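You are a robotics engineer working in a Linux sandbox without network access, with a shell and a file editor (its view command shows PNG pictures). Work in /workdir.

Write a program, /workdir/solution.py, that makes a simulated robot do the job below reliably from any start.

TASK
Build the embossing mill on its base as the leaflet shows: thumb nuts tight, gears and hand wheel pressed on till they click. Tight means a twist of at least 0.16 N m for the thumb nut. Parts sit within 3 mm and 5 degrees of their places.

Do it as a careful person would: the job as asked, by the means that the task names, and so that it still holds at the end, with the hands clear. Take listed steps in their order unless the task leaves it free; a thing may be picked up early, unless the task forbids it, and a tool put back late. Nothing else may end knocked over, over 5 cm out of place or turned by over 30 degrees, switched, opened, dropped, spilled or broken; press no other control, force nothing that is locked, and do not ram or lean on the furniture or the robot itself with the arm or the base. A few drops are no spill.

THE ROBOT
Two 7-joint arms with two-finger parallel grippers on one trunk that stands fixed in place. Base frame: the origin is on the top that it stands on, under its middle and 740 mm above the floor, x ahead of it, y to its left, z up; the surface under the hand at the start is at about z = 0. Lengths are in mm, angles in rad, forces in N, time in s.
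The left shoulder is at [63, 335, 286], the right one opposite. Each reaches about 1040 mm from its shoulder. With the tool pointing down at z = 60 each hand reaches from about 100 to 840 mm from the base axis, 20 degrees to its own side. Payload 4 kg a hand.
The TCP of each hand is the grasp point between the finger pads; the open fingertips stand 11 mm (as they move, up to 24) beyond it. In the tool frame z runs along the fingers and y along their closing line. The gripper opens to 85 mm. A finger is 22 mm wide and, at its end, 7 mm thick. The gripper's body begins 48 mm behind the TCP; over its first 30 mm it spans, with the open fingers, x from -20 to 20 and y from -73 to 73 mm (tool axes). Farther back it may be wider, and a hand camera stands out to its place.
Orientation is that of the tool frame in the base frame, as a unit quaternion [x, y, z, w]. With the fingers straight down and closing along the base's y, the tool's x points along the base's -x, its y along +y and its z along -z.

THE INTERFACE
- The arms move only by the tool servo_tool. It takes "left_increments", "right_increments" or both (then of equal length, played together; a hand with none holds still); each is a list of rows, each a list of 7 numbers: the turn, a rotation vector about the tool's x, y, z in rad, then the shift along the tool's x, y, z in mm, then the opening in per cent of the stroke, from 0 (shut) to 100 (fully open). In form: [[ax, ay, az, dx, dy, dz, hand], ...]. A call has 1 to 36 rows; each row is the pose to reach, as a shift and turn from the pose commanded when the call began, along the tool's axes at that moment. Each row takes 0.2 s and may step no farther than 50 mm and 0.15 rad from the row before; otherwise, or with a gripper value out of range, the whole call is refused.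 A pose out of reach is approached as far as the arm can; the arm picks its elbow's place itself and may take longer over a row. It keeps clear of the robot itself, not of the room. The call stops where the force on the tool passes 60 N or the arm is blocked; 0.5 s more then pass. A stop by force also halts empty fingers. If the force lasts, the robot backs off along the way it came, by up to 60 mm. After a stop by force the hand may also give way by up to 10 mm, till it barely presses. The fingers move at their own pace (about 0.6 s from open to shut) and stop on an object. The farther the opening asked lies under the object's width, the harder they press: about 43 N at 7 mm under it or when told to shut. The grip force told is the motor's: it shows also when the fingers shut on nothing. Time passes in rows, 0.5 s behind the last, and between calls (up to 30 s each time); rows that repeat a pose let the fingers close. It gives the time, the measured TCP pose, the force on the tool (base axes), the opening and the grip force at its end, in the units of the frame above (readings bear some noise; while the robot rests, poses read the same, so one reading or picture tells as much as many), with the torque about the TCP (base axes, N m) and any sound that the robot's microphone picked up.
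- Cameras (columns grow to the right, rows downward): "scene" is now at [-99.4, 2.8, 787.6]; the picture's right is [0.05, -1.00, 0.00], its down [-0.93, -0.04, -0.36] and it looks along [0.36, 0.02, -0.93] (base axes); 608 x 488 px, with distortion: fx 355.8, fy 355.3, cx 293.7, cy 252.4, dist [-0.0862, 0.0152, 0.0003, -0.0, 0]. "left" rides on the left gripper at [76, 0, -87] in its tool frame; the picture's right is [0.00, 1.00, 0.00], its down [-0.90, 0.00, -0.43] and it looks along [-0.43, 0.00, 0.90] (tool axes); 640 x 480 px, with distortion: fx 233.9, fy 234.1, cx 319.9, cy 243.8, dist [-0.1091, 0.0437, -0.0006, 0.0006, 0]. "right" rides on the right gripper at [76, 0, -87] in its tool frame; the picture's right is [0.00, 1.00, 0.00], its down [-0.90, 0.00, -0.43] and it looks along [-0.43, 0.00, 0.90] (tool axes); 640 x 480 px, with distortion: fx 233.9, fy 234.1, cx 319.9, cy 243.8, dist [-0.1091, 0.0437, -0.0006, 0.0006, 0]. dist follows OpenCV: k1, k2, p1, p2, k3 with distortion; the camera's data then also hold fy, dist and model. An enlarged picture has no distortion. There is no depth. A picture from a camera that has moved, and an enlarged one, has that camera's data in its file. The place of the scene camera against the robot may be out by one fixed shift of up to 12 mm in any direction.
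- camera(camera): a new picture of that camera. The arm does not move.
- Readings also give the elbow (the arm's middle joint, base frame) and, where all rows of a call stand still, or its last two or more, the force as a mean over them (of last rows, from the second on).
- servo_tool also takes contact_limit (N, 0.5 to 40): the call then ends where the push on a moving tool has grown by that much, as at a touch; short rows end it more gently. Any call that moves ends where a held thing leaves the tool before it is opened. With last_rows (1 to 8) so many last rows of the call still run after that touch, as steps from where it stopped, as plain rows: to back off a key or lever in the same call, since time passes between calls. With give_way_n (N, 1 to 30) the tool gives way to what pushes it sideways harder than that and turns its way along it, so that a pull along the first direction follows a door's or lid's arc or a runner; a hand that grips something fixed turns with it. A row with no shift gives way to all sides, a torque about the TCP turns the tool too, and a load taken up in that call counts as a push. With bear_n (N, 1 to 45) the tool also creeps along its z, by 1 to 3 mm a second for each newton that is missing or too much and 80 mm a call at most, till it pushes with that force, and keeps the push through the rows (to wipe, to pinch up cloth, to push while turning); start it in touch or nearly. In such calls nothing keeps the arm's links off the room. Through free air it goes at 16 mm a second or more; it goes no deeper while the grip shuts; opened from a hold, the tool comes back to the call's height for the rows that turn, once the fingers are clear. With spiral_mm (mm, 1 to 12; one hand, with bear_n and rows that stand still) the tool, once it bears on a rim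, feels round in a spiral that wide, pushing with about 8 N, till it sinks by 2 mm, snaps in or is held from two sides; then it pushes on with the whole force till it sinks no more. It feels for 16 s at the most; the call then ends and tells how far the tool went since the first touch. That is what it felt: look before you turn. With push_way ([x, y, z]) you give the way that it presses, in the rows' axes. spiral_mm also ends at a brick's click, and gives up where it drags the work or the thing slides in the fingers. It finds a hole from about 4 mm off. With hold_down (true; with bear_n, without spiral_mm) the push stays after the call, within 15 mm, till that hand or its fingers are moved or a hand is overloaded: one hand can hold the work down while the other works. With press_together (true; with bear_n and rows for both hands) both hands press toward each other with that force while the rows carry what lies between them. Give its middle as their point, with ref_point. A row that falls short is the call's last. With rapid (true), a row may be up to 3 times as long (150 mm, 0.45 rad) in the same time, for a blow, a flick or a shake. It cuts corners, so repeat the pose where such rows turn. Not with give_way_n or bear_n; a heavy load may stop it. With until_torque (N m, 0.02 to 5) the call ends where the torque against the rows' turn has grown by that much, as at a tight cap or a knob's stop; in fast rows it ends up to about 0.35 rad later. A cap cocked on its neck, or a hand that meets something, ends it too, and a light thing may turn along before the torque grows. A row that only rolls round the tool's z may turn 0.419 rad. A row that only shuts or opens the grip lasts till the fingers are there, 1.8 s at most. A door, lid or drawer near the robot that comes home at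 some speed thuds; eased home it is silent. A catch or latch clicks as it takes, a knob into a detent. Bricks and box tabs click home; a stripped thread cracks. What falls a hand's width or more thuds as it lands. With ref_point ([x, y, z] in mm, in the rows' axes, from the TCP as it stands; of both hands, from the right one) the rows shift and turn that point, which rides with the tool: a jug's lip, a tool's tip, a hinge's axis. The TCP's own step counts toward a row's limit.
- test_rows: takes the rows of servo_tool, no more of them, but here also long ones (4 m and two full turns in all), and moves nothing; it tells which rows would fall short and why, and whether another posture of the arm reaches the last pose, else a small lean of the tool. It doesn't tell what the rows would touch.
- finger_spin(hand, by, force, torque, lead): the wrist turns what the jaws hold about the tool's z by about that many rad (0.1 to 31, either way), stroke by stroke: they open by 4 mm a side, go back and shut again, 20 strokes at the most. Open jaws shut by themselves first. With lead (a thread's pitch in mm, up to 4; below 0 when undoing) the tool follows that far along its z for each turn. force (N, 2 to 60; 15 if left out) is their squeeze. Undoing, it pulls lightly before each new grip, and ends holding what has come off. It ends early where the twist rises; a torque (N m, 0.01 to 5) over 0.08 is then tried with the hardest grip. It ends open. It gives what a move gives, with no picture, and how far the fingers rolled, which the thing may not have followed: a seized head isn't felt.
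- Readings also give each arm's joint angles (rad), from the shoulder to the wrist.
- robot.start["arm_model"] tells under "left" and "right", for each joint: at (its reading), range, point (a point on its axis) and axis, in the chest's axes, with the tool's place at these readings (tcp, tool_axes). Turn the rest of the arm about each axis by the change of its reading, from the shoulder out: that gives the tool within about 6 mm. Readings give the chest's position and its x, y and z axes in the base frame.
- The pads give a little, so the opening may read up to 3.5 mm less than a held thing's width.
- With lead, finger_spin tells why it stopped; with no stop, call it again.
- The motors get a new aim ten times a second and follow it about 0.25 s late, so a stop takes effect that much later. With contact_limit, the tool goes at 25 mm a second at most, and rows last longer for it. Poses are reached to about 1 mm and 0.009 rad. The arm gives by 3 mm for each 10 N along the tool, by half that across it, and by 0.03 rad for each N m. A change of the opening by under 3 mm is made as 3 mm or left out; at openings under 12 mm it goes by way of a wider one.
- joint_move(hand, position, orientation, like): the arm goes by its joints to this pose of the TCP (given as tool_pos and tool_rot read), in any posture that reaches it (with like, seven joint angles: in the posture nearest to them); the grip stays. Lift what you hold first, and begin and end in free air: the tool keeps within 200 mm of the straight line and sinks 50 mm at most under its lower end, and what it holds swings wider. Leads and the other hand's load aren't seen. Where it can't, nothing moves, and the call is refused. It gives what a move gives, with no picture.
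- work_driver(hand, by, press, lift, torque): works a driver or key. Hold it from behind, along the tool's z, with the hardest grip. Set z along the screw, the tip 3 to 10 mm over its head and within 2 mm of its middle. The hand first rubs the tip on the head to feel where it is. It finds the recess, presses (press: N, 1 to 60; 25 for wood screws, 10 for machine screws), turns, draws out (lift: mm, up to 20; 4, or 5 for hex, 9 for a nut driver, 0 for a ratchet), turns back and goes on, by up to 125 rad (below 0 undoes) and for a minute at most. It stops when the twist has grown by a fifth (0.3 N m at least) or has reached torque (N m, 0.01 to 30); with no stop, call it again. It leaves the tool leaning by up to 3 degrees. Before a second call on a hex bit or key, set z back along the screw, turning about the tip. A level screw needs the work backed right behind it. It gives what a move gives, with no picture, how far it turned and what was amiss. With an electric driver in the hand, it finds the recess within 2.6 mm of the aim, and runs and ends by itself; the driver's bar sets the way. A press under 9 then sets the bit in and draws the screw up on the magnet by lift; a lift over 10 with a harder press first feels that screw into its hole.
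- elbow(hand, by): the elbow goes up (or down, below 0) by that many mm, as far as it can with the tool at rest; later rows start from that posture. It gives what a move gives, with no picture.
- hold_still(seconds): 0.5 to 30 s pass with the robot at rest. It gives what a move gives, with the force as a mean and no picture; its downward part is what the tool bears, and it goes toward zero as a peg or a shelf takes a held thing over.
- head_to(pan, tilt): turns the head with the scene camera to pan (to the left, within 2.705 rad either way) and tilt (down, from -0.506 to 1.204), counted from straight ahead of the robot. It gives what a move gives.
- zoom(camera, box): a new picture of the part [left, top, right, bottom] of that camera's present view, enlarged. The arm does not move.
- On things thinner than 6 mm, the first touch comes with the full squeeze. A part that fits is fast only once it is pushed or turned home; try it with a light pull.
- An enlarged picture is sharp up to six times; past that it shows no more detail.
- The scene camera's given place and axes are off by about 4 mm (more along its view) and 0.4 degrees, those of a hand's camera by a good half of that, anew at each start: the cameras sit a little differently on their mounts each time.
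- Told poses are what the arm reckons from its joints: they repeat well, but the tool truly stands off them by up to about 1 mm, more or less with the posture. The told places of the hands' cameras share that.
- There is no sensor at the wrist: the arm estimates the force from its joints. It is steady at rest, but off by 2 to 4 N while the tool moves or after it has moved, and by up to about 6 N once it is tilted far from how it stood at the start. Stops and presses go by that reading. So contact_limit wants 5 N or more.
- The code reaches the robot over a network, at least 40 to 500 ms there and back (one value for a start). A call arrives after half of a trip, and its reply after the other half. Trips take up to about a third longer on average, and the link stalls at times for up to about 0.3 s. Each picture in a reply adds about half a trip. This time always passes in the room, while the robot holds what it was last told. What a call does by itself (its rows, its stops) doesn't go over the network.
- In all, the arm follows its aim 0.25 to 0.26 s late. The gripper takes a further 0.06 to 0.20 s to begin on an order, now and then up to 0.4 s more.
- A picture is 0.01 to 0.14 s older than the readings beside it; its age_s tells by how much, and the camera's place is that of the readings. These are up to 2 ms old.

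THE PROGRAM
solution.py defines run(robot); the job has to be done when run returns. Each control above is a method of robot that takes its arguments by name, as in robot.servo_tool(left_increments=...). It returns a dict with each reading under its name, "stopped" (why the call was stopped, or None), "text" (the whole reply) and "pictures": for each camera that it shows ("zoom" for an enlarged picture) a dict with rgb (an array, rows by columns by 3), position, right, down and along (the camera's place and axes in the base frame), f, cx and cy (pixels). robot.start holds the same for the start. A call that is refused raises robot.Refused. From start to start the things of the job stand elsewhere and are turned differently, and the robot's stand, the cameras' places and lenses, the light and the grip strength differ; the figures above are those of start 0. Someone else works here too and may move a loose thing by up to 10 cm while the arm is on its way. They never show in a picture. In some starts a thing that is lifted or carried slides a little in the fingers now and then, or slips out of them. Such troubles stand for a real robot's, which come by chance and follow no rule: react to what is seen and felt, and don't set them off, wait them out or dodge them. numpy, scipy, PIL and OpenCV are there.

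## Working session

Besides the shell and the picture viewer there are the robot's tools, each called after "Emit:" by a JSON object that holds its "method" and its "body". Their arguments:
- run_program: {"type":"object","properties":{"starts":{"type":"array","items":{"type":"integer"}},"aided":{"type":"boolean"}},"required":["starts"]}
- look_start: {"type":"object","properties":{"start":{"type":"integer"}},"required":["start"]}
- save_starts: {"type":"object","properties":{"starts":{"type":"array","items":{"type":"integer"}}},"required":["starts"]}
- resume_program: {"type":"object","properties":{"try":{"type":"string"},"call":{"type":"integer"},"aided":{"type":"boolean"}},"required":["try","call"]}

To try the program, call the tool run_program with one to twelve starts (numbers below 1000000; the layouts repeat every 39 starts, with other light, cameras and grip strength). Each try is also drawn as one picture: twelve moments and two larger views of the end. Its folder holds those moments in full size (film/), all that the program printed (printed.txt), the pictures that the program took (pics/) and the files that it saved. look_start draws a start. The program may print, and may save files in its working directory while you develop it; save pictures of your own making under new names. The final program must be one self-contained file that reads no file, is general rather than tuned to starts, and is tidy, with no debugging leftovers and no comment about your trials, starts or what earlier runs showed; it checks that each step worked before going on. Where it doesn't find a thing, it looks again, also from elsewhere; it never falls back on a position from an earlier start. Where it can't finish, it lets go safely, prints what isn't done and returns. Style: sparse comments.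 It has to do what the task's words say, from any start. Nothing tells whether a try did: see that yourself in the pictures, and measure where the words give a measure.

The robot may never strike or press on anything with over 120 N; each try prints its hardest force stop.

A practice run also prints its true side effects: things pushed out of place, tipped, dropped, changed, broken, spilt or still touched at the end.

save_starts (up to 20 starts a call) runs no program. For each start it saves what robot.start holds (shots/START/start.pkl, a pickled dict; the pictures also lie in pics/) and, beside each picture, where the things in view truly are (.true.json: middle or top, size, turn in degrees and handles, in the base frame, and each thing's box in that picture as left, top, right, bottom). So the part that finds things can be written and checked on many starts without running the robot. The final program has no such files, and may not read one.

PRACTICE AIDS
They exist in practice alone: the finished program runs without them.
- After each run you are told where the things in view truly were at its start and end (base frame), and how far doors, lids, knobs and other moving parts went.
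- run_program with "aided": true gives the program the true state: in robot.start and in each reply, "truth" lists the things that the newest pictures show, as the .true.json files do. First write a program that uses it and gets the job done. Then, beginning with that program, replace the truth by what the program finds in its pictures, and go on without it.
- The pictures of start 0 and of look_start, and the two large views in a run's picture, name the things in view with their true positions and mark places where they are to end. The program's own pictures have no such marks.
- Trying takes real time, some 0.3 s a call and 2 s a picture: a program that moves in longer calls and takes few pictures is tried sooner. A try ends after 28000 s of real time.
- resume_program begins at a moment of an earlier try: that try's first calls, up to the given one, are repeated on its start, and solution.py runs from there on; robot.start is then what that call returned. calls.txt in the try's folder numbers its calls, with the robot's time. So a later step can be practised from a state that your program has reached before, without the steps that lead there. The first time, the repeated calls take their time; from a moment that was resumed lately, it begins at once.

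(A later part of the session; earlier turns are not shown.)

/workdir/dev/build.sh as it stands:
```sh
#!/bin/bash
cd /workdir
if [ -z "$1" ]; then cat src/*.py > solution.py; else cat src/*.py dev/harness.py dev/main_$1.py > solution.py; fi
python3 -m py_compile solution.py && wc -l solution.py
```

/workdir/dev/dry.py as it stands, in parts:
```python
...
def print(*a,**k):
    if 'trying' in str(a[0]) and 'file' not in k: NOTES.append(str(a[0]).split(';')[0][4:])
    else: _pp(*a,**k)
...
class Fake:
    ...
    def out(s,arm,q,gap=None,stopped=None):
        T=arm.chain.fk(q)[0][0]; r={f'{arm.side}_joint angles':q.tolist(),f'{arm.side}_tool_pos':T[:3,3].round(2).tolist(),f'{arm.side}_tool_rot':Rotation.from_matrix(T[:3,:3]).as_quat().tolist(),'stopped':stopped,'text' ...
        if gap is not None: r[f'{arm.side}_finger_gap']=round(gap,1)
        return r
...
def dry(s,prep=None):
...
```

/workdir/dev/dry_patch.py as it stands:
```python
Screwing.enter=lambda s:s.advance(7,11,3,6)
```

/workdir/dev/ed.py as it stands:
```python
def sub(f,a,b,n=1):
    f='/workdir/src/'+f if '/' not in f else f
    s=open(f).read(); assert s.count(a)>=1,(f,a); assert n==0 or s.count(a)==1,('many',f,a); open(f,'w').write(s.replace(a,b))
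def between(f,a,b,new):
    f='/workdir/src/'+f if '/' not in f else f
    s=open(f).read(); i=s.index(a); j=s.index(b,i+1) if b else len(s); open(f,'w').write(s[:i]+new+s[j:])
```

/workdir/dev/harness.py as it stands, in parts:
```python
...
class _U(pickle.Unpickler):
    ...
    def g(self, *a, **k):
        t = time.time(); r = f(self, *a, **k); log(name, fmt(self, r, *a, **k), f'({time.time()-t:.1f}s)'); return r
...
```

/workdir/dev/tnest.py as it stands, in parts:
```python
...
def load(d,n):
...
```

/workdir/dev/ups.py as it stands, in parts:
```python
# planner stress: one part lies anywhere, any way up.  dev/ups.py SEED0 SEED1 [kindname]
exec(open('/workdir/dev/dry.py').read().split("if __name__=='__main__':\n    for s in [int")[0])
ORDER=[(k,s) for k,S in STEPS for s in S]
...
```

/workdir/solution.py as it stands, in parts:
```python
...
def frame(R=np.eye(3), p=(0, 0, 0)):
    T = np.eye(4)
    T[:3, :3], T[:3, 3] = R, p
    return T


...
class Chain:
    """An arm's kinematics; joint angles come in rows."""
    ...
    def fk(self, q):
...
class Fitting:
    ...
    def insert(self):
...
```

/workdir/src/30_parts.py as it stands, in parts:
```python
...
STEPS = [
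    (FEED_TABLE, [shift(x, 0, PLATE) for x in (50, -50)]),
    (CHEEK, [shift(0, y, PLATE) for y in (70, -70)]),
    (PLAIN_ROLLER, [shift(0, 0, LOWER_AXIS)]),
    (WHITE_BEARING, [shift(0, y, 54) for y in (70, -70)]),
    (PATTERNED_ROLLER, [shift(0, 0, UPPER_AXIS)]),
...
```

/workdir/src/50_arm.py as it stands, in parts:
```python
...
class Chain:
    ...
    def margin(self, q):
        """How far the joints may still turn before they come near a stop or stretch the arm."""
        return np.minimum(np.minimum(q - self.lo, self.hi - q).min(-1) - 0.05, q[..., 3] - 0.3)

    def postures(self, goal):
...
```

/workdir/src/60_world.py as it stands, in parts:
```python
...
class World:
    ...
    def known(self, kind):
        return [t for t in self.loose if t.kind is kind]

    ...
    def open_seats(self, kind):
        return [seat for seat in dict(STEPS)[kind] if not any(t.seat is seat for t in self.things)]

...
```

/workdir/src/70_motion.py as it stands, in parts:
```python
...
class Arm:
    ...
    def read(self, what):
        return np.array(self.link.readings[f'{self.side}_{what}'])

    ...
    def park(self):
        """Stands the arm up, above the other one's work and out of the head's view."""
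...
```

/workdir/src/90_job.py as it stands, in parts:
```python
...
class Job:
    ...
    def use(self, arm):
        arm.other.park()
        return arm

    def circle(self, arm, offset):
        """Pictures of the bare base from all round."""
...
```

Emit:
{"method": "resume_program", "body": {"try": "050_start271", "call": 532}}

```text
start 271: the program ran to its end; ended at 1743 s after 2 calls; force stops 0; side effects: mill gear0 is still touched; picture: runs/051_start271/film.png
truly, at the start (base frame, mm): side cheek middle [179.0, 291.0, 20.0], turned 141.0 degrees; side cheek middle [410.0, 569.0, 20.0], turned -162.0 degrees; white bearing middle [329.0, 401.0, 20.0], turned -156.0 degrees; white bearing middle [320.0, 306.0, 20.0], turned 130.0 degrees; black bearing middle [394.0, 50.0, 9.0], turned -2.0 degrees; pressure pad middle [347.0, 485.0, 4.0], turned -111.0 degrees; pressure pad middle [572.0, 460.0, 4.0], turned 137.0 degrees; feed table middle [473.0, 357.0, 28.0], turned -109.0 degrees; feed table middle [569.0, 583.0, 28.0], turned 162.0 degrees; plain roller middle [437.0, 146.0, 22.0], turned -175.0 degrees; patterned roller middle [509.0, 155.0, 22.0], turned -177.0 degrees; top bridge middle [545.0, -183.0, 16.0], turned 105.0 degrees; thumb nut middle [376.0, -126.0, 9.0], turned -35.0 degrees; thumb nut middle [311.0, -74.0, 9.0], turned -52.0 degrees; thumb nut middle [346.0, 26.0, 9.0], turned -171.0 degrees; thumb nut middle [288.0, -275.0, 9.0], turned -111.0 degrees
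truly, at the end (base frame, mm): side cheek middle [298.0, 230.0, 34.0], turned 90.0 degrees; side cheek middle [298.0, 90.0, 34.0], turned -90.0 degrees; white bearing middle [298.0, 90.0, 74.0], turned -90.0 degrees; white bearing middle [298.0, 231.0, 74.0], turned 90.0 degrees; black bearing middle [298.0, 90.0, 103.0], turned -91.0 degrees; black bearing middle [298.0, 231.0, 103.0], turned -90.0 degrees; pressure pad middle [298.0, 231.0, 115.0], turned -90.0 degrees; pressure pad middle [299.0, 91.0, 115.0], turned 90.0 degrees; feed table middle [348.0, 160.0, 42.0], turned -90.0 degrees; feed table middle [248.0, 160.0, 42.0], turned 90.0 degrees; plain roller middle [298.0, 145.0, 54.0], turned -180.0 degrees; patterned roller middle [298.0, 156.0, 93.0], turned -3.0 degrees; top bridge middle [298.0, 160.0, 135.0], turned 90.0 degrees; thumb nut middle [268.0, 230.0, 137.0], turned -46.0 degrees; thumb nut middle [268.0, 90.0, 137.0], turned -52.0 degrees; thumb nut middle [328.0, 230.0, 137.0], turned -169.0 degrees
5.47 times; it has an f, cx and cy of its own
time_s: 1742.3
left_tool_pos: [522.2, 327.0, 794.7]
left_tool_rot: [0.836, 0.077, 0.54, 0.049]
left_wrist_force: [-3.1, 4.0, 0.5]
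left_mean force: [-1.82, 4.64, -0.29]
left_moment: [-0.41, -0.3, -0.33]
left_finger_gap: 38.4
left_finger_force: 0.1
left_joint angles: [0.321, -0.122, 0.223, 0.923, 0.11, 1.192, -0.241]
left_elbow: [15.0, 350.9, 704.0]
right_tool_pos: [520.6, 56.9, 543.1]
right_tool_rot: [0.681, 0.374, 0.616, -0.132]
right_wrist_force: [21.8, -30.9, 13.8]
right_mean force: [0.45, -1.34, 0.05]
right_moment: [-0.01, 1.44, 3.48]
right_finger_gap: 38.8
right_finger_force: 33.7
right_joint angles: [0.578, 0.005, -0.103, 1.887, 0.264, -0.117, 0.037]
right_elbow: [64.2, -334.0, 707.2]
chest position: [-0.0, -0.2, 285.8]
chest axes: [[1.0, -0.0002, -0.0001], [0.0002, 1.0, 0.001], [0.0001, -0.001, 1.0]]
head pan, tilt: [0.283, 1.129]
```

```bash
cd /workdir && cp bak/final_050.py solution.py && cat runs/051_start271/printed.txt
```

```text
5.47 times; it has an f, cx and cy of its own
time_s: 1742.3
left_tool_pos: [522.2, 327.0, 794.7]
left_tool_rot: [0.836, 0.077, 0.54, 0.049]
left_wrist_force: [-3.1, 4.0, 0.5]
left_mean force: [-1.82, 4.64, -0.29]
left_moment: [-0.41, -0.3, -0.33]
left_finger_gap: 38.4
left_finger_force: 0.1
left_joint angles: [0.321, -0.122, 0.223, 0.923, 0.11, 1.192, -0.241]
left_elbow: [15.0, 350.9, 704.0]
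right_tool_pos: [520.6, 56.9, 543.1]
right_tool_rot: [0.681, 0.374, 0.616, -0.132]
right_wrist_force: [21.8, -30.9, 13.8]
right_mean force: [0.45, -1.34, 0.05]
right_moment: [-0.01, 1.44, 3.48]
right_finger_gap: 38.8
right_finger_force: 33.7
right_joint angles: [0.578, 0.005, -0.103, 1.887, 0.264, -0.117, 0.037]
right_elbow: [64.2, -334.0, 707.2]
chest position: [-0.0, -0.2, 285.8]
chest axes: [[1.0, -0.0002, -0.0001], [0.0002, 1.0, 0.001], [0.0001, -0.001, 1.0]]
head pan, tilt: [0.283, 1.129]
```

```bash
cd /workdir && ls runs/051_start271/pics | tail -4; cat > dev/sing.py <<'EOF'
import glob, pickle, numpy as np, sys
sys.path.insert(0, '.')
import solution as S
np.set_printoptions(precision=2, suppress=True, linewidth=200)
st = pickle.load(open(sorted(glob.glob('shots/*/start.pkl'))[0], 'rb'))
C = {s: S.Chain(st['arm_model'][s], S.frame(np.array(st['chest axes']).T, st['chest position'])) for s in ('left', 'right')}
def gain(c, q):
    T, P, A = c.fk(q)
    J = np.concatenate([np.cross(A, (T[:, None, :3, 3] - P) / 1000), A], 2)
    return np.linalg.norm(np.linalg.pinv(J)[:, :3], 2, axis=(1, 2))
def proxy(q):
    s2, c3, c5, s6 = np.sin(q[..., 1]), np.cos(q[..., 2]), np.cos(q[..., 4]), np.sin(q[..., 5])
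    return np.stack([np.hypot(s2, s6), np.hypot(s2, c3), np.hypot(s6, c5)], -1)
if __name__ == '__main__':
    q = np.array([[0.578, 0.005, -0.103, 1.887, 0.264, -0.117, 0.037]]); print('here', gain(C['right'], q), proxy(q))
    R = []
    for f in glob.glob('runs/04[346]_start*/z*.pkl'):
        r = pickle.load(open(f, 'rb'))['readings']
        for s in C: R.append((f, s, r[s + '_joint angles'], r[s + '_wrist_force'], r[s + '_tool_pos']))
    Q = np.array([r[2] for r in R]); side = np.array([r[1] for r in R]); G = np.zeros(len(R))
    for s in C: G[side == s] = gain(C[s], Q[side == s])
    pickle.dump((R, Q, G), open('/tmp/sing.pkl', 'wb'))
    print(len(G), np.percentile(G, [5, 50, 90, 99, 99.9, 100])); print(np.percentile(proxy(Q), [0, 0.1, 1, 5], axis=0))
    seen = set()
    for i in np.argsort(-G):
        k = (R[i][0].split('/')[1], tuple(np.round(Q[i], 0)))
        if k in seen: continue
        seen.add(k); print(R[i][0][5:], R[i][1], round(G[i]), Q[i], proxy(Q[i]), R[i][3], R[i][4])
        if len(seen) > 25: break
EOF
OMP_NUM_THREADS=1 python3 dev/sing.py; cat dev/dry.py | head -70
```

```text
589_zoom.json
589_zoom.png
591_scene.json
591_scene.png
here [39.65] [[0.12 0.99 0.97]]
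12028 [ 4.6   8.15 12.21 14.92 17.96 43.07]
[[0.43 0.17 0.46]
 [0.53 0.27 0.68]
 [0.61 0.45 0.91]
 [0.75 0.73 1.09]]
044_start230/z403.pkl left 43 [ 0.11 -0.08 -1.31  2.27  0.66  0.52  1.88] [0.51 0.27 0.94] [1.1, 0.3, 0.9] [199.6, -9.2, 252.2]
044_start230/z405.pkl left 41 [ 0.07 -0.01 -1.23  2.26  0.73  0.48  1.95] [0.46 0.33 0.88] [0.1, -1.2, 0.1] [244.7, -8.5, 252.1]
044_start226/z11.pkl right 28 [ 1.65  0.02  1.35  2.27 -0.42  0.83  1.58] [0.74 0.22 1.17] [0.4, -0.4, 1.0] [295.6, -149.5, 207.7]
046_start250/z11.pkl right 24 [ 1.69  0.11  1.44  2.24 -0.53  0.9   1.7 ] [0.79 0.17 1.16] [-1.4, -0.6, -0.4] [300.8, -137.8, 210.8]
043_start219/z187.pkl left 22 [-1.12  0.11 -1.34  2.1   0.13  1.02  1.47] [0.86 0.25 1.31] [0.7, -1.3, 0.9] [325.8, 287.9, 232.3]
043_start219/z178.pkl left 21 [-0.02  0.08 -1.3   2.1   0.1   1.02  0.43] [0.86 0.28 1.31] [0.4, -1.0, 1.6] [147.4, 81.5, 231.3]
043_start217/z281.pkl right 21 [ 1.24  1.06 -0.06  0.32  0.06  1.75 -1.61] [1.32 1.33 1.4 ] [1.0, 0.8, -1.7] [271.0, 314.0, 238.6]
043_start219/z29.pkl left 21 [ 1.47  0.    1.23  2.29 -0.4   0.82  1.59] [0.73 0.33 1.18] [-0.3, 0.6, 1.8] [298.1, 172.3, 202.9]
044_start253/z12.pkl right 19 [ 1.79  0.14  1.39  2.24 -0.57  0.9   1.75] [0.8  0.23 1.15] [0.0, -0.1, 0.9] [266.9, -98.8, 205.5]
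043_start215/z211.pkl left 19 [ 1.82  0.15  1.42  2.18 -0.18  0.94 -0.29] [0.82 0.22 1.27] [3.3, -1.6, 1.6] [298.2, 180.4, 206.1]
044_start229/z363.pkl right 18 [-0.87 -0.21  1.38  2.24  0.15  1.25 -0.29] [0.97 0.28 1.37] [-2.0, -0.7, -1.0] [-55.6, -443.2, 224.4]
046_start258/z648.pkl right 18 [-1.83 -0.08 -1.89  2.14  0.19  0.76  2.26] [0.69 0.32 1.2 ] [2.1, 1.9, -0.9] [387.6, -341.0, 232.4]
046_start258/z638.pkl right 18 [-1.98  0.14 -2.24  0.87  0.3   1.22  2.07] [0.95 0.63 1.34] [1.0, 3.3, -0.4] [524.5, -330.2, 795.6]
044_start232/z511.pkl left 18 [-0.94  0.25 -1.57  2.27  0.33  0.9   2.04] [0.82 0.25 1.23] [1.2, -0.4, 0.4] [269.2, 229.7, 190.5]
044_start234/z9.pkl right 18 [ 1.64 -0.23  1.26  2.37 -0.08  0.73  1.21] [0.71 0.38 1.2 ] [0.0, 1.9, -0.1] [278.1, -192.1, 199.9]
046_start260/z219.pkl left 18 [ 2.06  0.18  1.42  2.22 -0.21  0.9  -0.51] [0.8  0.23 1.25] [0.3, 0.6, -0.2] [248.7, 129.7, 194.6]
046_start247/z17.pkl left 18 [-1.75  0.18 -2.18  0.88  0.48  1.24  2.  ] [0.96 0.6  1.3 ] [2.1, 2.7, 1.7] [524.6, 329.7, 794.1]
046_start250/z225.pkl left 18 [ 1.38  1.26 -0.02  0.39  0.5   1.34 -1.31] [1.36 1.38 1.31] [-0.8, -1.6, -0.3] [340.9, -393.6, 120.2]
043_start225/z476.pkl left 17 [ 1.35  1.46  0.14  0.51 -1.1   0.55 -1.91] [1.12 1.4  0.69] [-1.9, 0.8, 1.6] [173.5, -596.1, 28.8]
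044_start233/z36.pkl right 17 [ 1.45  0.17  1.31  0.92 -0.4   1.24 -1.79] [0.96 0.31 1.32] [1.2, 1.7, 2.4] [548.5, -61.7, 691.8]
044_start252/z126.pkl right 17 [-1.49 -0.2  -0.89  0.87 -0.64  1.31  2.51] [0.99 0.66 1.25] [-1.8, -1.9, -2.2] [524.7, -328.3, 795.3]
046_start247/z29.pkl left 17 [-1.5  -0.15 -1.8   2.24 -0.58  0.91  1.83] [0.8  0.27 1.15] [0.1, 0.0, 0.5] [259.8, 121.2, 202.7]
046_start258/z14.pkl left 17 [-1.6   0.22 -2.16  0.88  0.62  1.27  1.93] [0.98 0.6  1.25] [-0.7, -2.6, 0.4] [525.0, 328.8, 794.3]
044_start259/z162.pkl left 16 [ 2.23  0.25  1.68  2.17 -0.28  1.01 -0.4 ] [0.88 0.27 1.28] [-0.4, -0.8, 0.0] [247.8, 129.5, 214.8]
044_start229/z241.pkl left 16 [-0.23 -0.02  1.25  2.22 -0.06  1.22 -0.24] [0.94 0.32 1.37] [0.3, -0.1, 1.1] [104.0, 500.0, 222.4]
044_start227/z385.pkl right 16 [ 0.64  0.55  0.4   2.47 -0.91  0.26 -2.28] [0.58 1.06 0.66] [1.3, 1.2, 0.9] [304.8, -241.6, 29.1]
# kinematic dry run of the whole job on a layout
exec(open('/workdir/dev/feas.py').read().split("if __name__")[0])
import io, random
VERB='-v' in sys.argv
if not VERB: _LOG=io.StringIO()
_pp=print
def print(*a,**k):
    if 'trying' in str(a[0]) and 'file' not in k: NOTES.append(str(a[0]).split(';')[0][4:])
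    else: _pp(*a,**k)
NOTES=[]
class Fake:
    class Refused(Exception): pass
    def __init__(s,job): s.job=job; s.rows=0; s.notes=[]; s.width=None
    def out(s,arm,q,gap=None,stopped=None):
        T=arm.chain.fk(q)[0][0]; r={f'{arm.side}_joint angles':q.tolist(),f'{arm.side}_tool_pos':T[:3,3].round(2).tolist(),f'{arm.side}_tool_rot':Rotation.from_matrix(T[:3,:3]).as_quat().tolist(),'stopped':stopped,'text':'','time_s':s.rows*0.2}
        if gap is not None: r[f'{arm.side}_finger_gap']=round(gap,1)
        return r
    def servo_tool(s,left_increments=None,right_increments=None,**o):
        arm=s.job.arms[left_increments is None]; rows=np.array(left_increments or right_increments); q=arm.q[None]; T0=arm.tool; stopped=None; track=[]
        for r in rows:
            G=T0@frame(Rotation.from_rotvec(r[:3]).as_matrix(),r[3:6]); A=arm.chain.fk(q)[0][0]
            for t in (0.5,1):
                q,miss=arm.chain.reach(q,between(A,G,t))
            if (q>arm.chain.hi).any() or (q<arm.chain.lo).any() or miss[0]>3: stopped='limit'; q=np.clip(q,arm.chain.lo,arm.chain.hi); s.notes.append('LIMIT'); break
            track.append(q[0]); s.rows+=1
        s.rows+=3
        if track:
            c=arm.chain.clearance(np.array(track),arm.obstacles()).min()
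            if c<3: s.notes.append(f'link{c:.0f}')
        gap=rows[-1,6]*0.85
        if s.width and gap<s.width-3 and (arm.load is not None or len(rows)==1): gap=s.width
        return s.out(arm,q[0],gap,stopped)
    def joint_move(s,hand,position,orientation,like):
        arm=s.job.arms[hand=='right']; s.notes.append('JM'); return s.out(arm,np.array(like))
    def finger_spin(s,hand,**k):
        arm=s.job.arms[hand=='right']; return s.out(arm,arm.q,38,'twist')
    def elbow(s,hand,by):
        arm=s.job.arms[hand=='right']; q=arm.q[None]; T=arm.tool; s.rows+=8; s.notes.append('e')
        for _ in range(60):
            _,P,A=arm.chain.fk(q); J=np.c_[np.cross(A[0],T[:3,3]-P[0])/300,A[0]].T; n=np.linalg.svd(J)[2][-1]*0.04
            c=[arm.chain.reach(q+k*n,T)[0] for k in (1,-1)]; z=[arm.chain.fk(x)[1][0,3,2] for x in c]; k=int(np.argmax(z))
            if z[k]<P[0,3,2]+0.05 or arm.chain.margin(c[k])[0]<0: break
            q=c[k]
        return s.out(arm,q[0])
Arm.look=lambda *a,**k:None
LOST=[]
_fo=World.forget
def _fo2(w,t):
    if t in w.things: LOST.append(t)
    _fo(w,t)
World.forget=_fo2
def _insp(self,arm,place,radius=120,stray=None):
    w=self.world; old=[t for t in w.loose+LOST if norm((t.middle-place)[:2])<radius]; self.fresh=[copy.copy(t) for t in old]
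    LOST[:]=[t for t in LOST if t not in old]; w.things=[t for t in w.things if t not in old]+self.fresh
    for t in self.fresh: t.score=1.5; t.pose=shift(0,0,(t.kind.rests[t.kind.rest_of(t.pose)]@np.r_[t.kind.shape.mid,1])[2]-t.middle[2])@t.pose
    return self.fresh
Arm.look_round=lambda *a:[]
def _srch(self,kind,last,count=1):
    for a in self.arms: a.park()
    self.world.things+=LOST; LOST.clear(); NOTES.append('search')
Job.search=_srch
def FINDPUSH(s):
    p=next(s.pushes(),None)
    if p is None: NOTES.append("NOPUSH")
    elif angle(p[2],s.arm.tool)>0.05: NOTES.append("otherpush"); s.arm.travel(p[1],[p[2]],p[0])
Fitting.home=lambda s:True; Fitting.seen_within=lambda s,h:True; Clicking.home=lambda s:(FINDPUSH(s),True)[1]
Job.inspect=_insp; Arm.sight_load=lambda s:0.8; Fitting.sight_seat=lambda s:None; Fitting.offset=lambda s:(0.8,np.eye(4))
exec(open('/workdir/dev/dry_patch.py').read())
_ch=Job.choose
def _ch2(self,*a):
```

View /workdir/runs/051_start271/film.png

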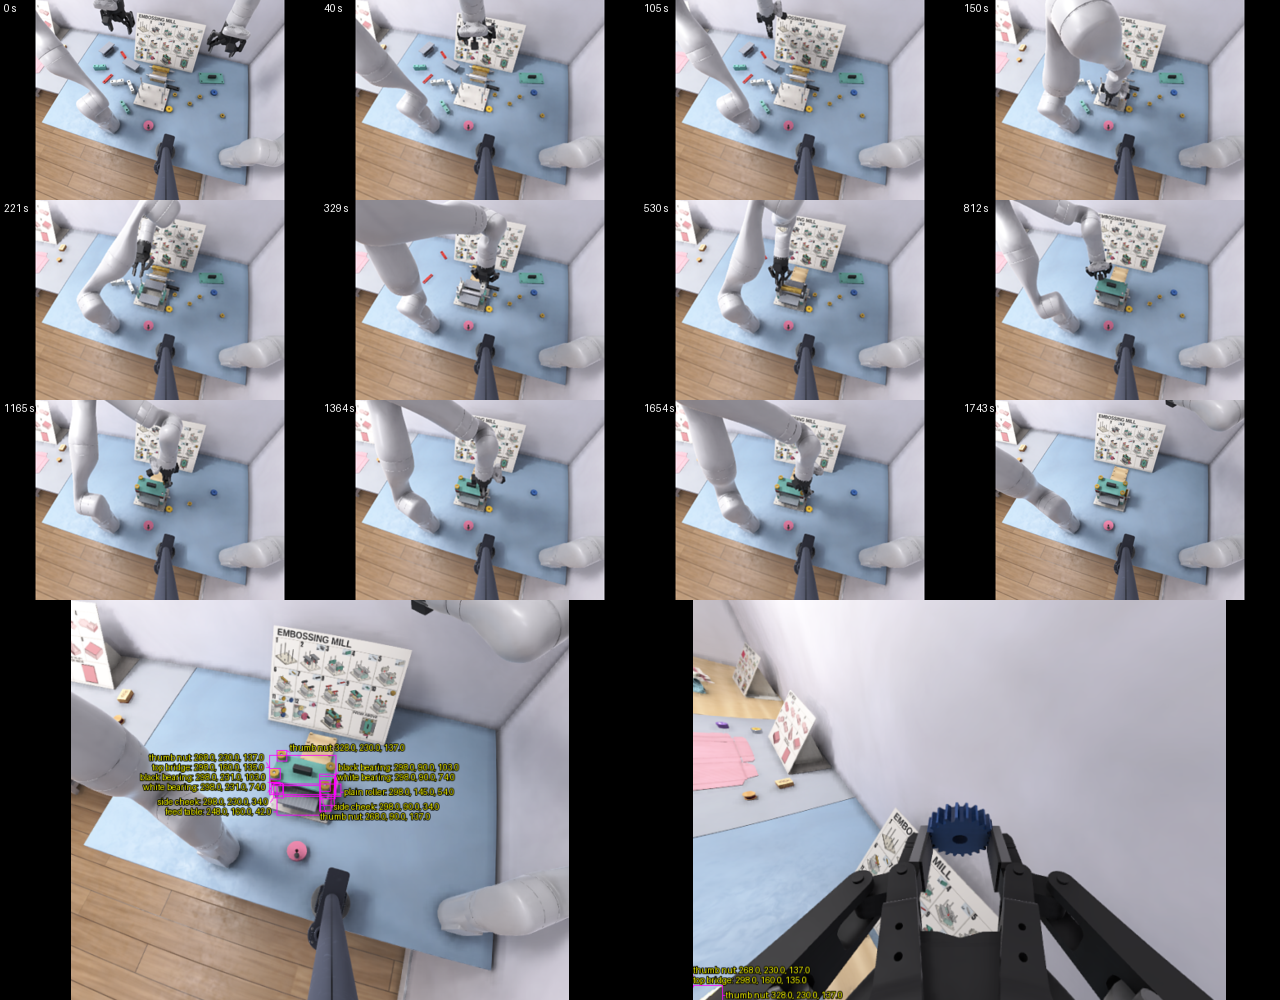

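```bash
cd /workdir && sed -n 70,140p dev/dry.py; cat dev/dry_patch.py; head -20 dev/feas.py; nproc
```

```text
def _ch2(self,*a):
    r=_ch(self,*a); self.link.robot.width=r[0] and r[0].grasp and r[0].grasp.width; self.lastplan=r; return r
Job.choose=_ch2
def dry(s,prep=None):
    N0=_N[0]; LOST.clear(); job=fake(s); w=job.world; f=job.link.robot=Fake(job); out=[]; T0=time.time()
    for t in w.things: t.score=1.3
    for a in job.arms: a.parked=False
    try:
        for arm in reversed(job.arms): job.use(arm); n=len(list(job.circle(arm,0))); out.append(f'c{n}')
        job.arms[0].park()
    except Trouble as e: out.append(f'**prep {e}**')
    out+=f.notes; f.notes=[]
    if prep: prep(job)
    t0=time.time(); job.set_down=lambda p:(out.append('EARLY '+p.thing.kind.name),Job.set_down(job,p)); job.make_way(); out.append(f'way{time.time()-t0:.0f}s')
    for kind,seats in STEPS:
        for _ in seats:
            t0=time.time(); r0=f.rows; n=[0]; sd=job.set_down
            def sd2(p): n[0]+=1; Job.set_down(job,p)
            job.set_down=sd2
            try:
                job.fit(kind,w.open_seats(kind)); p=job.lastplan[0]; tilt=np.degrees(np.arccos(np.clip(-(p.seat@p.twin@p.grasp.pose)[2,2],-1,1)))
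                out.append(f'{kind.name.split()[0][:4]}:{p.arm.side[0]}'+(f't{tilt:.0f}' if tilt>1 else '')+(f'r{p.release:.0f}' if p.release else '')+'+'*n[0])
            except (Trouble,Hopeless) as e:
                w.things+=LOST; LOST.clear(); th=[t for t in w.loose if t.kind is kind][0]; out.append(f'**{kind.name}{"(made)"*hasattr(th,"made")} {th.middle[:2].round()} {e}**')
                if VERB: traceback.print_exc()
                th.seat=w.open_seats(kind)[0]; th.pose=w.mill@th.seat
                for a in job.arms: a.load=None
            f.notes+=NOTES; NOTES.clear()
            if f.notes: out[-1]+='['+','.join(f.notes)+']'; f.notes=[]
            if time.time()-t0>8: out[-1]+=f'({time.time()-t0:.0f}s)'
    print(s,f'{time.time()-T0:.0f}s {f.rows*0.2:.0f}sim {_N[0]-N0}calls',' '.join(out),flush=True)
if __name__=='__main__':
    for s in [int(a) for a in sys.argv[1:] if a[0]!='-']: dry(s)
Screwing.enter=lambda s:s.advance(7,11,3,6)
exec(open('/workdir/dev/load.py').read())
KINDS={k.name:k for k,_ in STEPS}
def fake(s):
    st=pickle.load(open(f'/workdir/shots/{s}/start.pkl','rb')); _ROBOT[0].start=st; job=Job(_ROBOT[0]); w=job.world
    d=pickle.load(open(f'/workdir/dev/worlds/{s}.pkl','rb')); w.mill=d['mill']; w.set_room(np.array([[-350,-600],[450,600.]])); w.furniture=[(LEAFLET,d['leaf'])]
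    w.things=[Thing(KINDS[n],T) for n,T in d['things']]
    for k,seats in STEPS:
        while sum(t.kind is k for t in w.things)<len(seats): w.things.append(Thing(k,shift(440,-420-60*len(w.things)%3+w.mill[1,3]*.5+70*(20-len(w.things)),0)@k.rests[0])); w.things[-1].made=1
    for a in job.arms: a.parked=True
    return job
if __name__=='__main__':
  for s in map(int,sys.argv[1:]):
    job=fake(s); w=job.world; out=[]; T0=time.time(); last=None
    for kind,seats in STEPS:
        for seat in seats:
            t0=time.time(); best=None
            for arm in sorted(job.arms,key=lambda a:a is not last):
                for th in [t for t in w.loose if t.kind is kind]:
                    extra=0.5*(arm is not last)
                    p=Planner(arm,th).plan([w.mill@seat],kind.twins,kind.entry,kind.drop,(best.cost if best else np.inf)-extra,centred=kind is NUT)
2
```

```bash
cd /workdir && cat dev/load.py | head -20; ls dev/worlds | wc -l; cat > dev/dry_gears.py <<'EOF'
import sys
src = open('/workdir/dev/dry.py').read().split("if __name__=='__main__':")[0]
src = src.replace("        for _ in seats:\n", "        for _ in w.open_seats(kind):\n")
src = src.replace("for arm in reversed(job.arms): job.use(arm); n=len(list(job.circle(arm,0))); out.append(f'c{n}')", "job.arms[1].park()")
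src = src.replace("            if c<3:", "            g=GAIN(arm.chain,np.array(track)); k=g.argmax()\n            if g[k]>25: s.notes.append(f'G{g[k]:.0f}'+str(PROXY(track[k]).round(1).tolist()).replace(' ',''))\n            if c<3:")
exec(src)
def GAIN(c, q):
    T, P, A = c.fk(q)
    J = np.concatenate([np.cross(A, (T[:, None, :3, 3] - P) / 1000), A], 2)
    return np.linalg.norm(np.linalg.pinv(J)[:, :3], 2, axis=(1, 2))
def PROXY(q):
    s2, c3, c5, s6 = np.sin(q[..., 1]), np.cos(q[..., 2]), np.cos(q[..., 4]), np.sin(q[..., 5])
    return np.stack([np.hypot(s2, s6), np.hypot(s2, c3), np.hypot(s6, c5)], -1)
def prep(job):
    w = job.world
    for kind, seats in STEPS[:-3]:
        for seat in seats:
            t = w.known(kind)[0]; t.seat, t.pose = seat, w.mill @ seat
if '-new' in sys.argv:
    _m = Chain.margin
    Chain.margin = lambda s, q: np.minimum(_m(s, q), np.hypot(q[..., 1], q[..., 5]) - 0.35)
for s in [int(a) for a in sys.argv[1:] if a[0] != '-']: dry(s, prep)
EOF
export OMP_NUM_THREADS=1; (timeout 500 python3 dev/dry_gears.py $(seq 38 -1 0) > /tmp/old.txt 2>&1 &  timeout 500 python3 dev/dry_gears.py -new $(seq 38 -1 0) > /tmp/new.txt 2>&1; wait); echo OLD; cut -c1-230 /tmp/old.txt; echo NEW; cut -c1-230 /tmp/new.txt
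```

```text
import sys,pickle,glob,time,json
for f in sorted(glob.glob('/workdir/src/*.py')): exec(compile(open(f).read(),f,'exec'))
sys.path.insert(0,'/workdir/dev'); from mont import mont
np.set_printoptions(precision=2,suppress=True,linewidth=160)
def L(n,d='runs/007_start5'): return pickle.load(open(f'/workdir/{d}/{n}.pkl','rb'))
def draw(v,items,k=1.0,others=()):
    im=cv2.resize(v.image[:,:,::-1].astype(np.uint8),None,fx=k,fy=k,interpolation=cv2.INTER_CUBIC)
    for shape,T in items:
        e=shape.outline(carry(inv(T),v.eye)); W=carry(T,e[:,:3]); W=W[v.shows(W,others)]
        for u in v.project(W): cv2.circle(im,tuple((((u+.5)*k-.5)*8).astype(int)),6,(0,0,255) ,-1,cv2.LINE_AA,3)
    return im
def fakezoom(p,box=None):
    H,W=p['rgb'].shape[:2]; box=np.array(box if box is not None else (0,0,W,H),float)
    K=np.array([[p['f'],0,p['cx']],[0,p['fy'],p['cy']],[0,0,1]]); k=W/(box[2]-box[0])
    K2=np.array([[p['f']*k,0,(p['cx']-box[0])*k],[0,p['f']*k,(p['cy']-box[1])*k],[0,0,1]])
    m=cv2.initUndistortRectifyMap(K,np.array(p['dist']),None,K2,(W,int((box[3]-box[1])*k)),cv2.CV_32FC1)
    q={n:p[n] for n in('position','right','down','along')}; q.update(f=K2[0,0],cx=K2[0,2],cy=K2[1,2],rgb=cv2.remap(p['rgb'],*m,cv2.INTER_CUBIC))
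    return q
PAL=dict(wood=(60,110,160),plate=(200,255,255),bench=(200,150,100),white=(255,255,255),grey=(150,150,150),steel=(120,120,120),black=(0,0,0),green=(0,200,0),red=(0,0,255),brass=(0,120,160),yellow=(0,255,255),blue=(255,0,0),pink=(255,0,255))
def classes(c):
39
OLD
38 25s 108sim 86calls way0s yell:rt81[G50[0.2,0.8,0.3],G46[0.2,0.9,0.3]](12s) blue:rt81 hand:rt71[G122[0.4,1.0,0.1]]
37 30s 113sim 91calls way2s yell:rt71(14s) blue:rt70[G26[0.6,1.1,0.3]] hand:rt71
36 21s 106sim 73calls way0s yell:rt80 blue:rt80 hand:rt76(8s)
35 34s 78sim 51calls way0s yell:rt80(12s) blue:rt66(17s) hand:rt71
34 29s 96sim 57calls way0s yell:rt90(14s) blue:rt80(9s) hand:rt70
33 22s 78sim 52calls way1s yell:lt62 blue:lt48(12s) hand:lt53
32 17s 111sim 79calls G36[1.0,0.2,1.4] way0s yell:rt90[G29[0.9,0.1,1.3]] blue:rt70 hand:rt80
31 26s 101sim 58calls way0s yell:rt90(12s) blue:rt71(9s) hand:rt70
30 30s 89sim 54calls way4s yell:rt90(9s) blue:rt74(13s) hand:rt73
29 18s 74sim 52calls way0s yell:lt45 blue:lt45 hand:lt45
28 27s 123sim 94calls way0s yell:rt81(13s) blue:rt71[G42[0.1,0.9,0.8],G182[0.0,1.0,0.9],G54[0.1,0.9,0.9]] hand:rt73[G103[0.3,1.0,0.1],G45[0.6,1.1,0.2]](9s)
27 28s 76sim 54calls way0s yell:rt71(12s) blue:rt62(12s) hand:rt76
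26 38s 101sim 72calls way0s yell:rt62(8s) blue:rt74(14s) hand:rt65(15s)
25 19s 76sim 57calls way0s yell:rt71 blue:rt62 hand:rt65
24 23s 109sim 83calls way1s yell:rt71(10s) blue:rt81 hand:rt71[G29[0.4,1.0,0.4],G29[0.2,1.0,1.0],G135[0.0,1.0,1.0]]
23 22s 98sim 66calls way0s yell:rt74(10s) blue:rt70[G66[0.1,0.9,0.7]] hand:rt65[G32[0.5,1.1,0.3]]
22 18s 87sim 66calls way0s yell:rt71(8s) blue:rt62 hand:rt71
21 25s 101sim 64calls way0s yell:rt90 blue:rt74(11s) hand:rt73
20 28s 98sim 74calls way0s yell:rt81(15s) blue:rt71 hand:rt71[G26[0.6,1.2,0.3]]
NEW
38 25s 102sim 80calls way0s yell:rt81(13s) blue:rt81 hand:rt71
37 31s 113sim 91calls way1s yell:rt71(11s) blue:rt70[G26[0.6,1.1,0.3]] hand:rt71(11s)
36 19s 106sim 73calls way0s yell:rt80 blue:rt80 hand:rt76
35 30s 78sim 51calls way0s yell:rt80(10s) blue:rt66(11s) hand:rt71(8s)
34 31s 96sim 57calls way0s yell:rt90(15s) blue:rt80(10s) hand:rt70
33 22s 78sim 52calls way1s yell:lt62 blue:lt48(12s) hand:lt53
32 16s 111sim 79calls G36[1.0,0.2,1.4] way0s yell:rt90[G29[0.9,0.1,1.3]] blue:rt70 hand:rt80
31 29s 103sim 60calls way0s yell:rt90(15s) blue:rt71 hand:rt70
30 26s 89sim 54calls way2s yell:rt90(8s) blue:rt74(10s) hand:rt73
29 20s 74sim 52calls way0s yell:lt45(8s) blue:lt45 hand:lt45
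28 33s 108sim 72calls way0s yell:rt81(13s) blue:rt71(10s) hand:rt73[G44[0.6,1.1,0.2]](10s)
27 25s 76sim 54calls way0s yell:rt71(9s) blue:rt62(10s) hand:rt76
26 22s 76sim 53calls way0s yell:rt62 blue:rt74(9s) hand:rt65
25 20s 76sim 57calls way0s yell:rt71(8s) blue:rt62 hand:rt65
24 20s 103sim 79calls way1s yell:rt71(9s) blue:rt81 hand:rt71[G26[0.4,1.1,0.5]]
23 23s 81sim 51calls way0s yell:rt74(9s) blue:rt70 hand:rt65
22 20s 85sim 63calls way0s yell:rt71[G28[0.4,1.1,0.5]](9s) blue:rt62 hand:rt71
21 27s 101sim 64calls way0s yell:rt90 blue:rt74(12s) hand:rt73
20 30s 105sim 79calls way0s yell:rt81[G56[0.4,0.9,0.2]](16s) blue:rt71[G32[0.4,1.1,0.4]](8s) hand:rt71[G25[0.5,1.1,0.3]]
19 25s 71sim 49calls way0s yell:rt77(10s) blue:rt69(9s) hand:rt65
```

```bash
cd /workdir && cat > /tmp/e.py <<'EOF'
import sys; sys.path.insert(0, 'dev')
from ed import sub
sub('src/50_arm.py', '''        """How far the joints may still turn before they come near a stop or stretch the arm."""
        return np.minimum(np.minimum(q - self.lo, self.hi - q).min(-1) - 0.05, q[..., 3] - 0.3)
''', '''        """How far the joints may still turn before they near a stop or a singular posture, in which forces are misread."""
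        wrist = np.hypot(q[..., 5], np.minimum(np.abs(q[..., 1]), np.abs(np.cos(q[..., 4]))))
        return np.min([np.minimum(q - self.lo, self.hi - q).min(-1) - 0.05, q[..., 3] - 0.3, wrist - 0.33], 0)
''')
EOF
python3 /tmp/e.py && grep -n "margin(" src/*.py | cut -c1-170; export OMP_NUM_THREADS=1; (timeout 570 python3 dev/dry_gears.py $(seq 38 -1 20) > /tmp/a.txt 2>&1 &  timeout 570 python3 dev/dry_gears.py $(seq 19 -1 0) > /tmp/b.txt 2>&1; wait); cut -c1-230 /tmp/a.txt /tmp/b.txt
```

```text
src/50_arm.py:80:        alive, least = np.ones(len(track[0]), bool), np.minimum(self.margin(track[0]) - 0.02, 0)
src/50_arm.py:85:                good = (miss < 1.5) & (self.margin(ahead) > least[alive]) & (np.abs(ahead - track[-1][alive]).max(1) < 0.6)
src/50_arm.py:91:    def margin(self, q):
src/50_arm.py:110:        return q[(miss < 1) & (self.margin(q) > 0)]
src/70_motion.py:220:        free = (room > LINK_ROOM + spare) & (self.chain.margin(track).min(1) > spare / 150)
38 29s 109sim 86calls way0s yell:rt81(16s) blue:rt81 hand:rt71
37 29s 107sim 85calls way1s yell:rt71(11s) blue:rt70(9s) hand:rt71[G32[0.4,1.1,0.3]]
36 20s 106sim 73calls way0s yell:rt80 blue:rt80 hand:rt76
35 25s 78sim 51calls way0s yell:rt80 blue:rt66(11s) hand:rt71
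34 32s 96sim 57calls way0s yell:rt90(15s) blue:rt80(11s) hand:rt70
33 20s 78sim 52calls way1s yell:lt62 blue:lt48(11s) hand:lt53
32 13s 111sim 79calls G36[1.0,0.2,1.4] way0s yell:rt90[G29[0.9,0.1,1.3]] blue:rt70 hand:rt80
31 23s 103sim 60calls way0s yell:rt90(13s) blue:rt71 hand:rt70
30 20s 89sim 54calls way2s yell:rt90 blue:rt74(8s) hand:rt73
29 18s 74sim 52calls way0s yell:lt45 blue:lt45 hand:lt45
28 28s 104sim 71calls way0s yell:rt81(12s) blue:rt71 hand:rt73[G42[0.3,1.0,0.3]](10s)
27 19s 76sim 54calls way0s yell:rt71 blue:rt62 hand:rt76
26 19s 76sim 53calls way0s yell:rt62 blue:rt74 hand:rt65
25 19s 76sim 57calls way0s yell:rt71 blue:rt62 hand:rt65
24 19s 103sim 79calls way1s yell:rt71(9s) blue:rt81 hand:rt71[G26[0.4,1.1,0.5]]
23 21s 88sim 61calls way0s yell:rt74 blue:rt70 hand:rt65
22 21s 84sim 64calls way0s yell:rt71(11s) blue:rt62 hand:rt71
21 21s 101sim 64calls way0s yell:rt90 blue:rt74(9s) hand:rt73
20 23s 99sim 76calls way0s yell:rt81(13s) blue:rt71[G29[0.4,1.1,0.4],G27[0.5,1.1,0.4]] hand:rt71
19 27s 71sim 49calls way0s yell:rt77(12s) blue:rt69(10s) hand:rt65
18 19s 95sim 55calls way0s yell:rt90 blue:rt74(9s) hand:rt73
17 18s 91sim 56calls way0s yell:rt80 blue:rt80 hand:rt80
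16 21s 109sim 64calls way0s yell:rt90(13s) blue:rt71 hand:rt81
15 19s 88sim 54calls way0s yell:rt76 blue:rt74(9s) hand:rt73
14 34s 118sim 90calls way0s yell:rt71 blue:rt71 hand:lt45[right arm has no free way](20s)
13 21s 84sim 62calls way0s yell:rt76 blue:rt66 hand:rt65
12 21s 84sim 64calls way0s yell:rt81(11s) blue:rt62 hand:rt71
11 36s 112sim 85calls way2s yell:rt76[right arm has no free way](23s) blue:rt71 hand:rt54
10 22s 120sim 97calls way0s yell:rt81(11s) blue:rt71 hand:rt71[G26[0.5,1.1,0.4]]
9 18s 102sim 59calls way0s yell:rt90 blue:rt71 hand:rt70
8 22s 103sim 77calls way0s yell:rt82(11s) blue:rt82 hand:rt62[G37[0.4,1.1,0.4],G30[0.4,1.1,0.4]]
7 17s 85sim 49calls way2s yell:rt76 blue:rt73 hand:rt73
6 53s 137sim 78calls way0s yell:rt90(9s) blue:rt74+(40s) hand:rt73
5 22s 77sim 54calls way0s yell:rt81(9s) blue:rt56(9s) hand:rt76
4 25s 116sim 72calls way0s yell:rt90(9s) blue:rt80 hand:rt65(11s)
3 18s 96sim 62calls way0s yell:rt81 blue:rt80 hand:rt76
2 23s 82sim 52calls way0s yell:rt80[otherpush] blue:rt61(13s) hand:rt73
1 21s 94sim 66calls way0s yell:lt45(9s) blue:rt72(9s) hand:rt62[G26[0.5,1.1,0.4]]
0 22s 70sim 44calls way0s yell:rt90 blue:rt81(10s) hand:rt73
```

```bash
cd /workdir && python3 - <<'EOF'
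s = open('dev/dry_gears.py').read()
s = s.replace("if '-new' in sys.argv:", "if '-old' in sys.argv: Chain.margin = lambda s, q: np.minimum(np.minimum(q - s.lo, s.hi - q).min(-1) - 0.05, q[..., 3] - 0.3)\nif '-new' in sys.argv:")
open('dev/dry_gears.py', 'w').write(s)
EOF
export OMP_NUM_THREADS=1; ( (timeout 200 python3 dev/dry_gears.py -old 14 11 6; timeout 100 python3 dev/dry_gears.py -old -new 14 11) > /tmp/a.txt 2>&1 &  timeout 200 python3 dev/dry.py 37 3 > /tmp/b.txt 2>&1; wait); cut -c1-330 /tmp/a.txt /tmp/b.txt
```

```text
14 22s 94sim 68calls way0s yell:rt71 blue:rt71(8s) hand:rt73[G34[0.5,1.1,0.2]]
11 24s 91sim 67calls way2s yell:rt81[G26[0.5,1.1,0.4]](10s) blue:rt71[G176[0.3,1.1,0.1]] hand:rt54
6 55s 142sim 81calls way0s yell:rt90[G33[0.1,1.0,0.7],G55[0.1,1.0,0.5]](8s) blue:rt74+(42s) hand:rt73
14 21s 107sim 81calls way0s yell:rt71[G36[0.4,1.1,0.3],G32[0.4,1.1,0.3]] blue:rt71(8s) hand:rt73[G35[0.5,1.1,0.2]]
11 25s 104sim 76calls way2s yell:rt81(10s) blue:rt71(8s) hand:rt54[G26[0.5,1.1,0.4]]
37 60s 440sim 301calls c4 c4 way2s feed:l feed:lt10 side:l side:lt53r7 plai:lr21 whit:l whit:l patt:l blac:lr10 blac:lt29r11 pres:l pres:l top:lt10 thum:lt10 thum:l thum:l thum:l yell:rt71(9s) blue:rt70(8s) hand:rt71
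3 66s 517sim 377calls c4 c4 way1s feed:l feed:lt10 side:l side:lt53r7 plai:lr21 whit:r whit:rt20 patt:r blac:rr10 blac:lr10 pres:l pres:l top:r thum:r thum:rt10 thum:rt10 thum:rt10 yell:rt81 blue:rt80 hand:rt80[right arm has no free way](15s)
```

```bash
cd /workdir && cat > /tmp/e.py <<'EOF'
import sys; sys.path.insert(0, 'dev')
from ed import sub
sub('src/50_arm.py', '''        wrist = np.hypot(q[..., 5], np.minimum(np.abs(q[..., 1]), np.abs(np.cos(q[..., 4]))))
        return np.min([np.minimum(q - self.lo, self.hi - q).min(-1) - 0.05, q[..., 3] - 0.3, wrist - 0.33], 0)
''', '''        bent = np.minimum(q[..., 3] - 0.3, np.hypot(q[..., 1], q[..., 5]) - 0.35)
        return np.minimum(np.minimum(q - self.lo, self.hi - q).min(-1) - 0.05, bent)
''')
EOF
python3 /tmp/e.py && dev/build.sh && cp solution.py bak/final_cand_052.py && diff bak/final_050.py solution.py; export OMP_NUM_THREADS=1; (timeout 330 python3 dev/dry_gears.py 18 17 16 15 13 12 10 9 8 7 > /tmp/a.txt 2>&1 &  timeout 330 python3 dev/dry_gears.py 6 5 4 3 2 1 0 > /tmp/b.txt 2>&1; wait); cut -c1-230 /tmp/a.txt /tmp/b.txt
```

```text
2408 solution.py
803,804c803,805
<         """How far the joints may still turn before they come near a stop or stretch the arm."""
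<         return np.minimum(np.minimum(q - self.lo, self.hi - q).min(-1) - 0.05, q[..., 3] - 0.3)
---
>         """How far the joints may still turn before they near a stop or a singular posture, in which forces are misread."""
>         bent = np.minimum(q[..., 3] - 0.3, np.hypot(q[..., 1], q[..., 5]) - 0.35)
>         return np.minimum(np.minimum(q - self.lo, self.hi - q).min(-1) - 0.05, bent)
18 19s 95sim 55calls way0s yell:rt90 blue:rt74(9s) hand:rt73
17 16s 91sim 56calls way0s yell:rt80 blue:rt80 hand:rt80
16 21s 111sim 64calls way0s yell:rt90(13s) blue:rt71 hand:rt81
15 17s 88sim 54calls way0s yell:rt76 blue:rt74(8s) hand:rt73
13 21s 84sim 62calls way0s yell:rt76 blue:rt66 hand:rt65
12 22s 84sim 64calls way0s yell:rt81(12s) blue:rt62 hand:rt71
10 24s 115sim 90calls way0s yell:rt81(12s) blue:rt71(8s) hand:rt71
9 19s 102sim 59calls way0s yell:rt90 blue:rt71 hand:rt70
8 22s 103sim 77calls way0s yell:rt82(12s) blue:rt82 hand:rt62
7 16s 85sim 49calls way2s yell:rt76 blue:rt73 hand:rt73
6 53s 137sim 78calls way0s yell:rt90(9s) blue:rt74+(40s) hand:rt73
5 19s 77sim 54calls way0s yell:rt81 blue:rt56 hand:rt76
4 25s 116sim 72calls way0s yell:rt90(9s) blue:rt80 hand:rt65(11s)
3 19s 96sim 62calls way0s yell:rt81 blue:rt80 hand:rt76
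2 23s 82sim 52calls way0s yell:rt80[otherpush] blue:rt61(13s) hand:rt73
1 21s 94sim 66calls way0s yell:lt45(8s) blue:rt72(9s) hand:rt62[G26[0.5,1.1,0.4]]
0 21s 70sim 44calls way0s yell:rt90 blue:rt81(9s) hand:rt73
```

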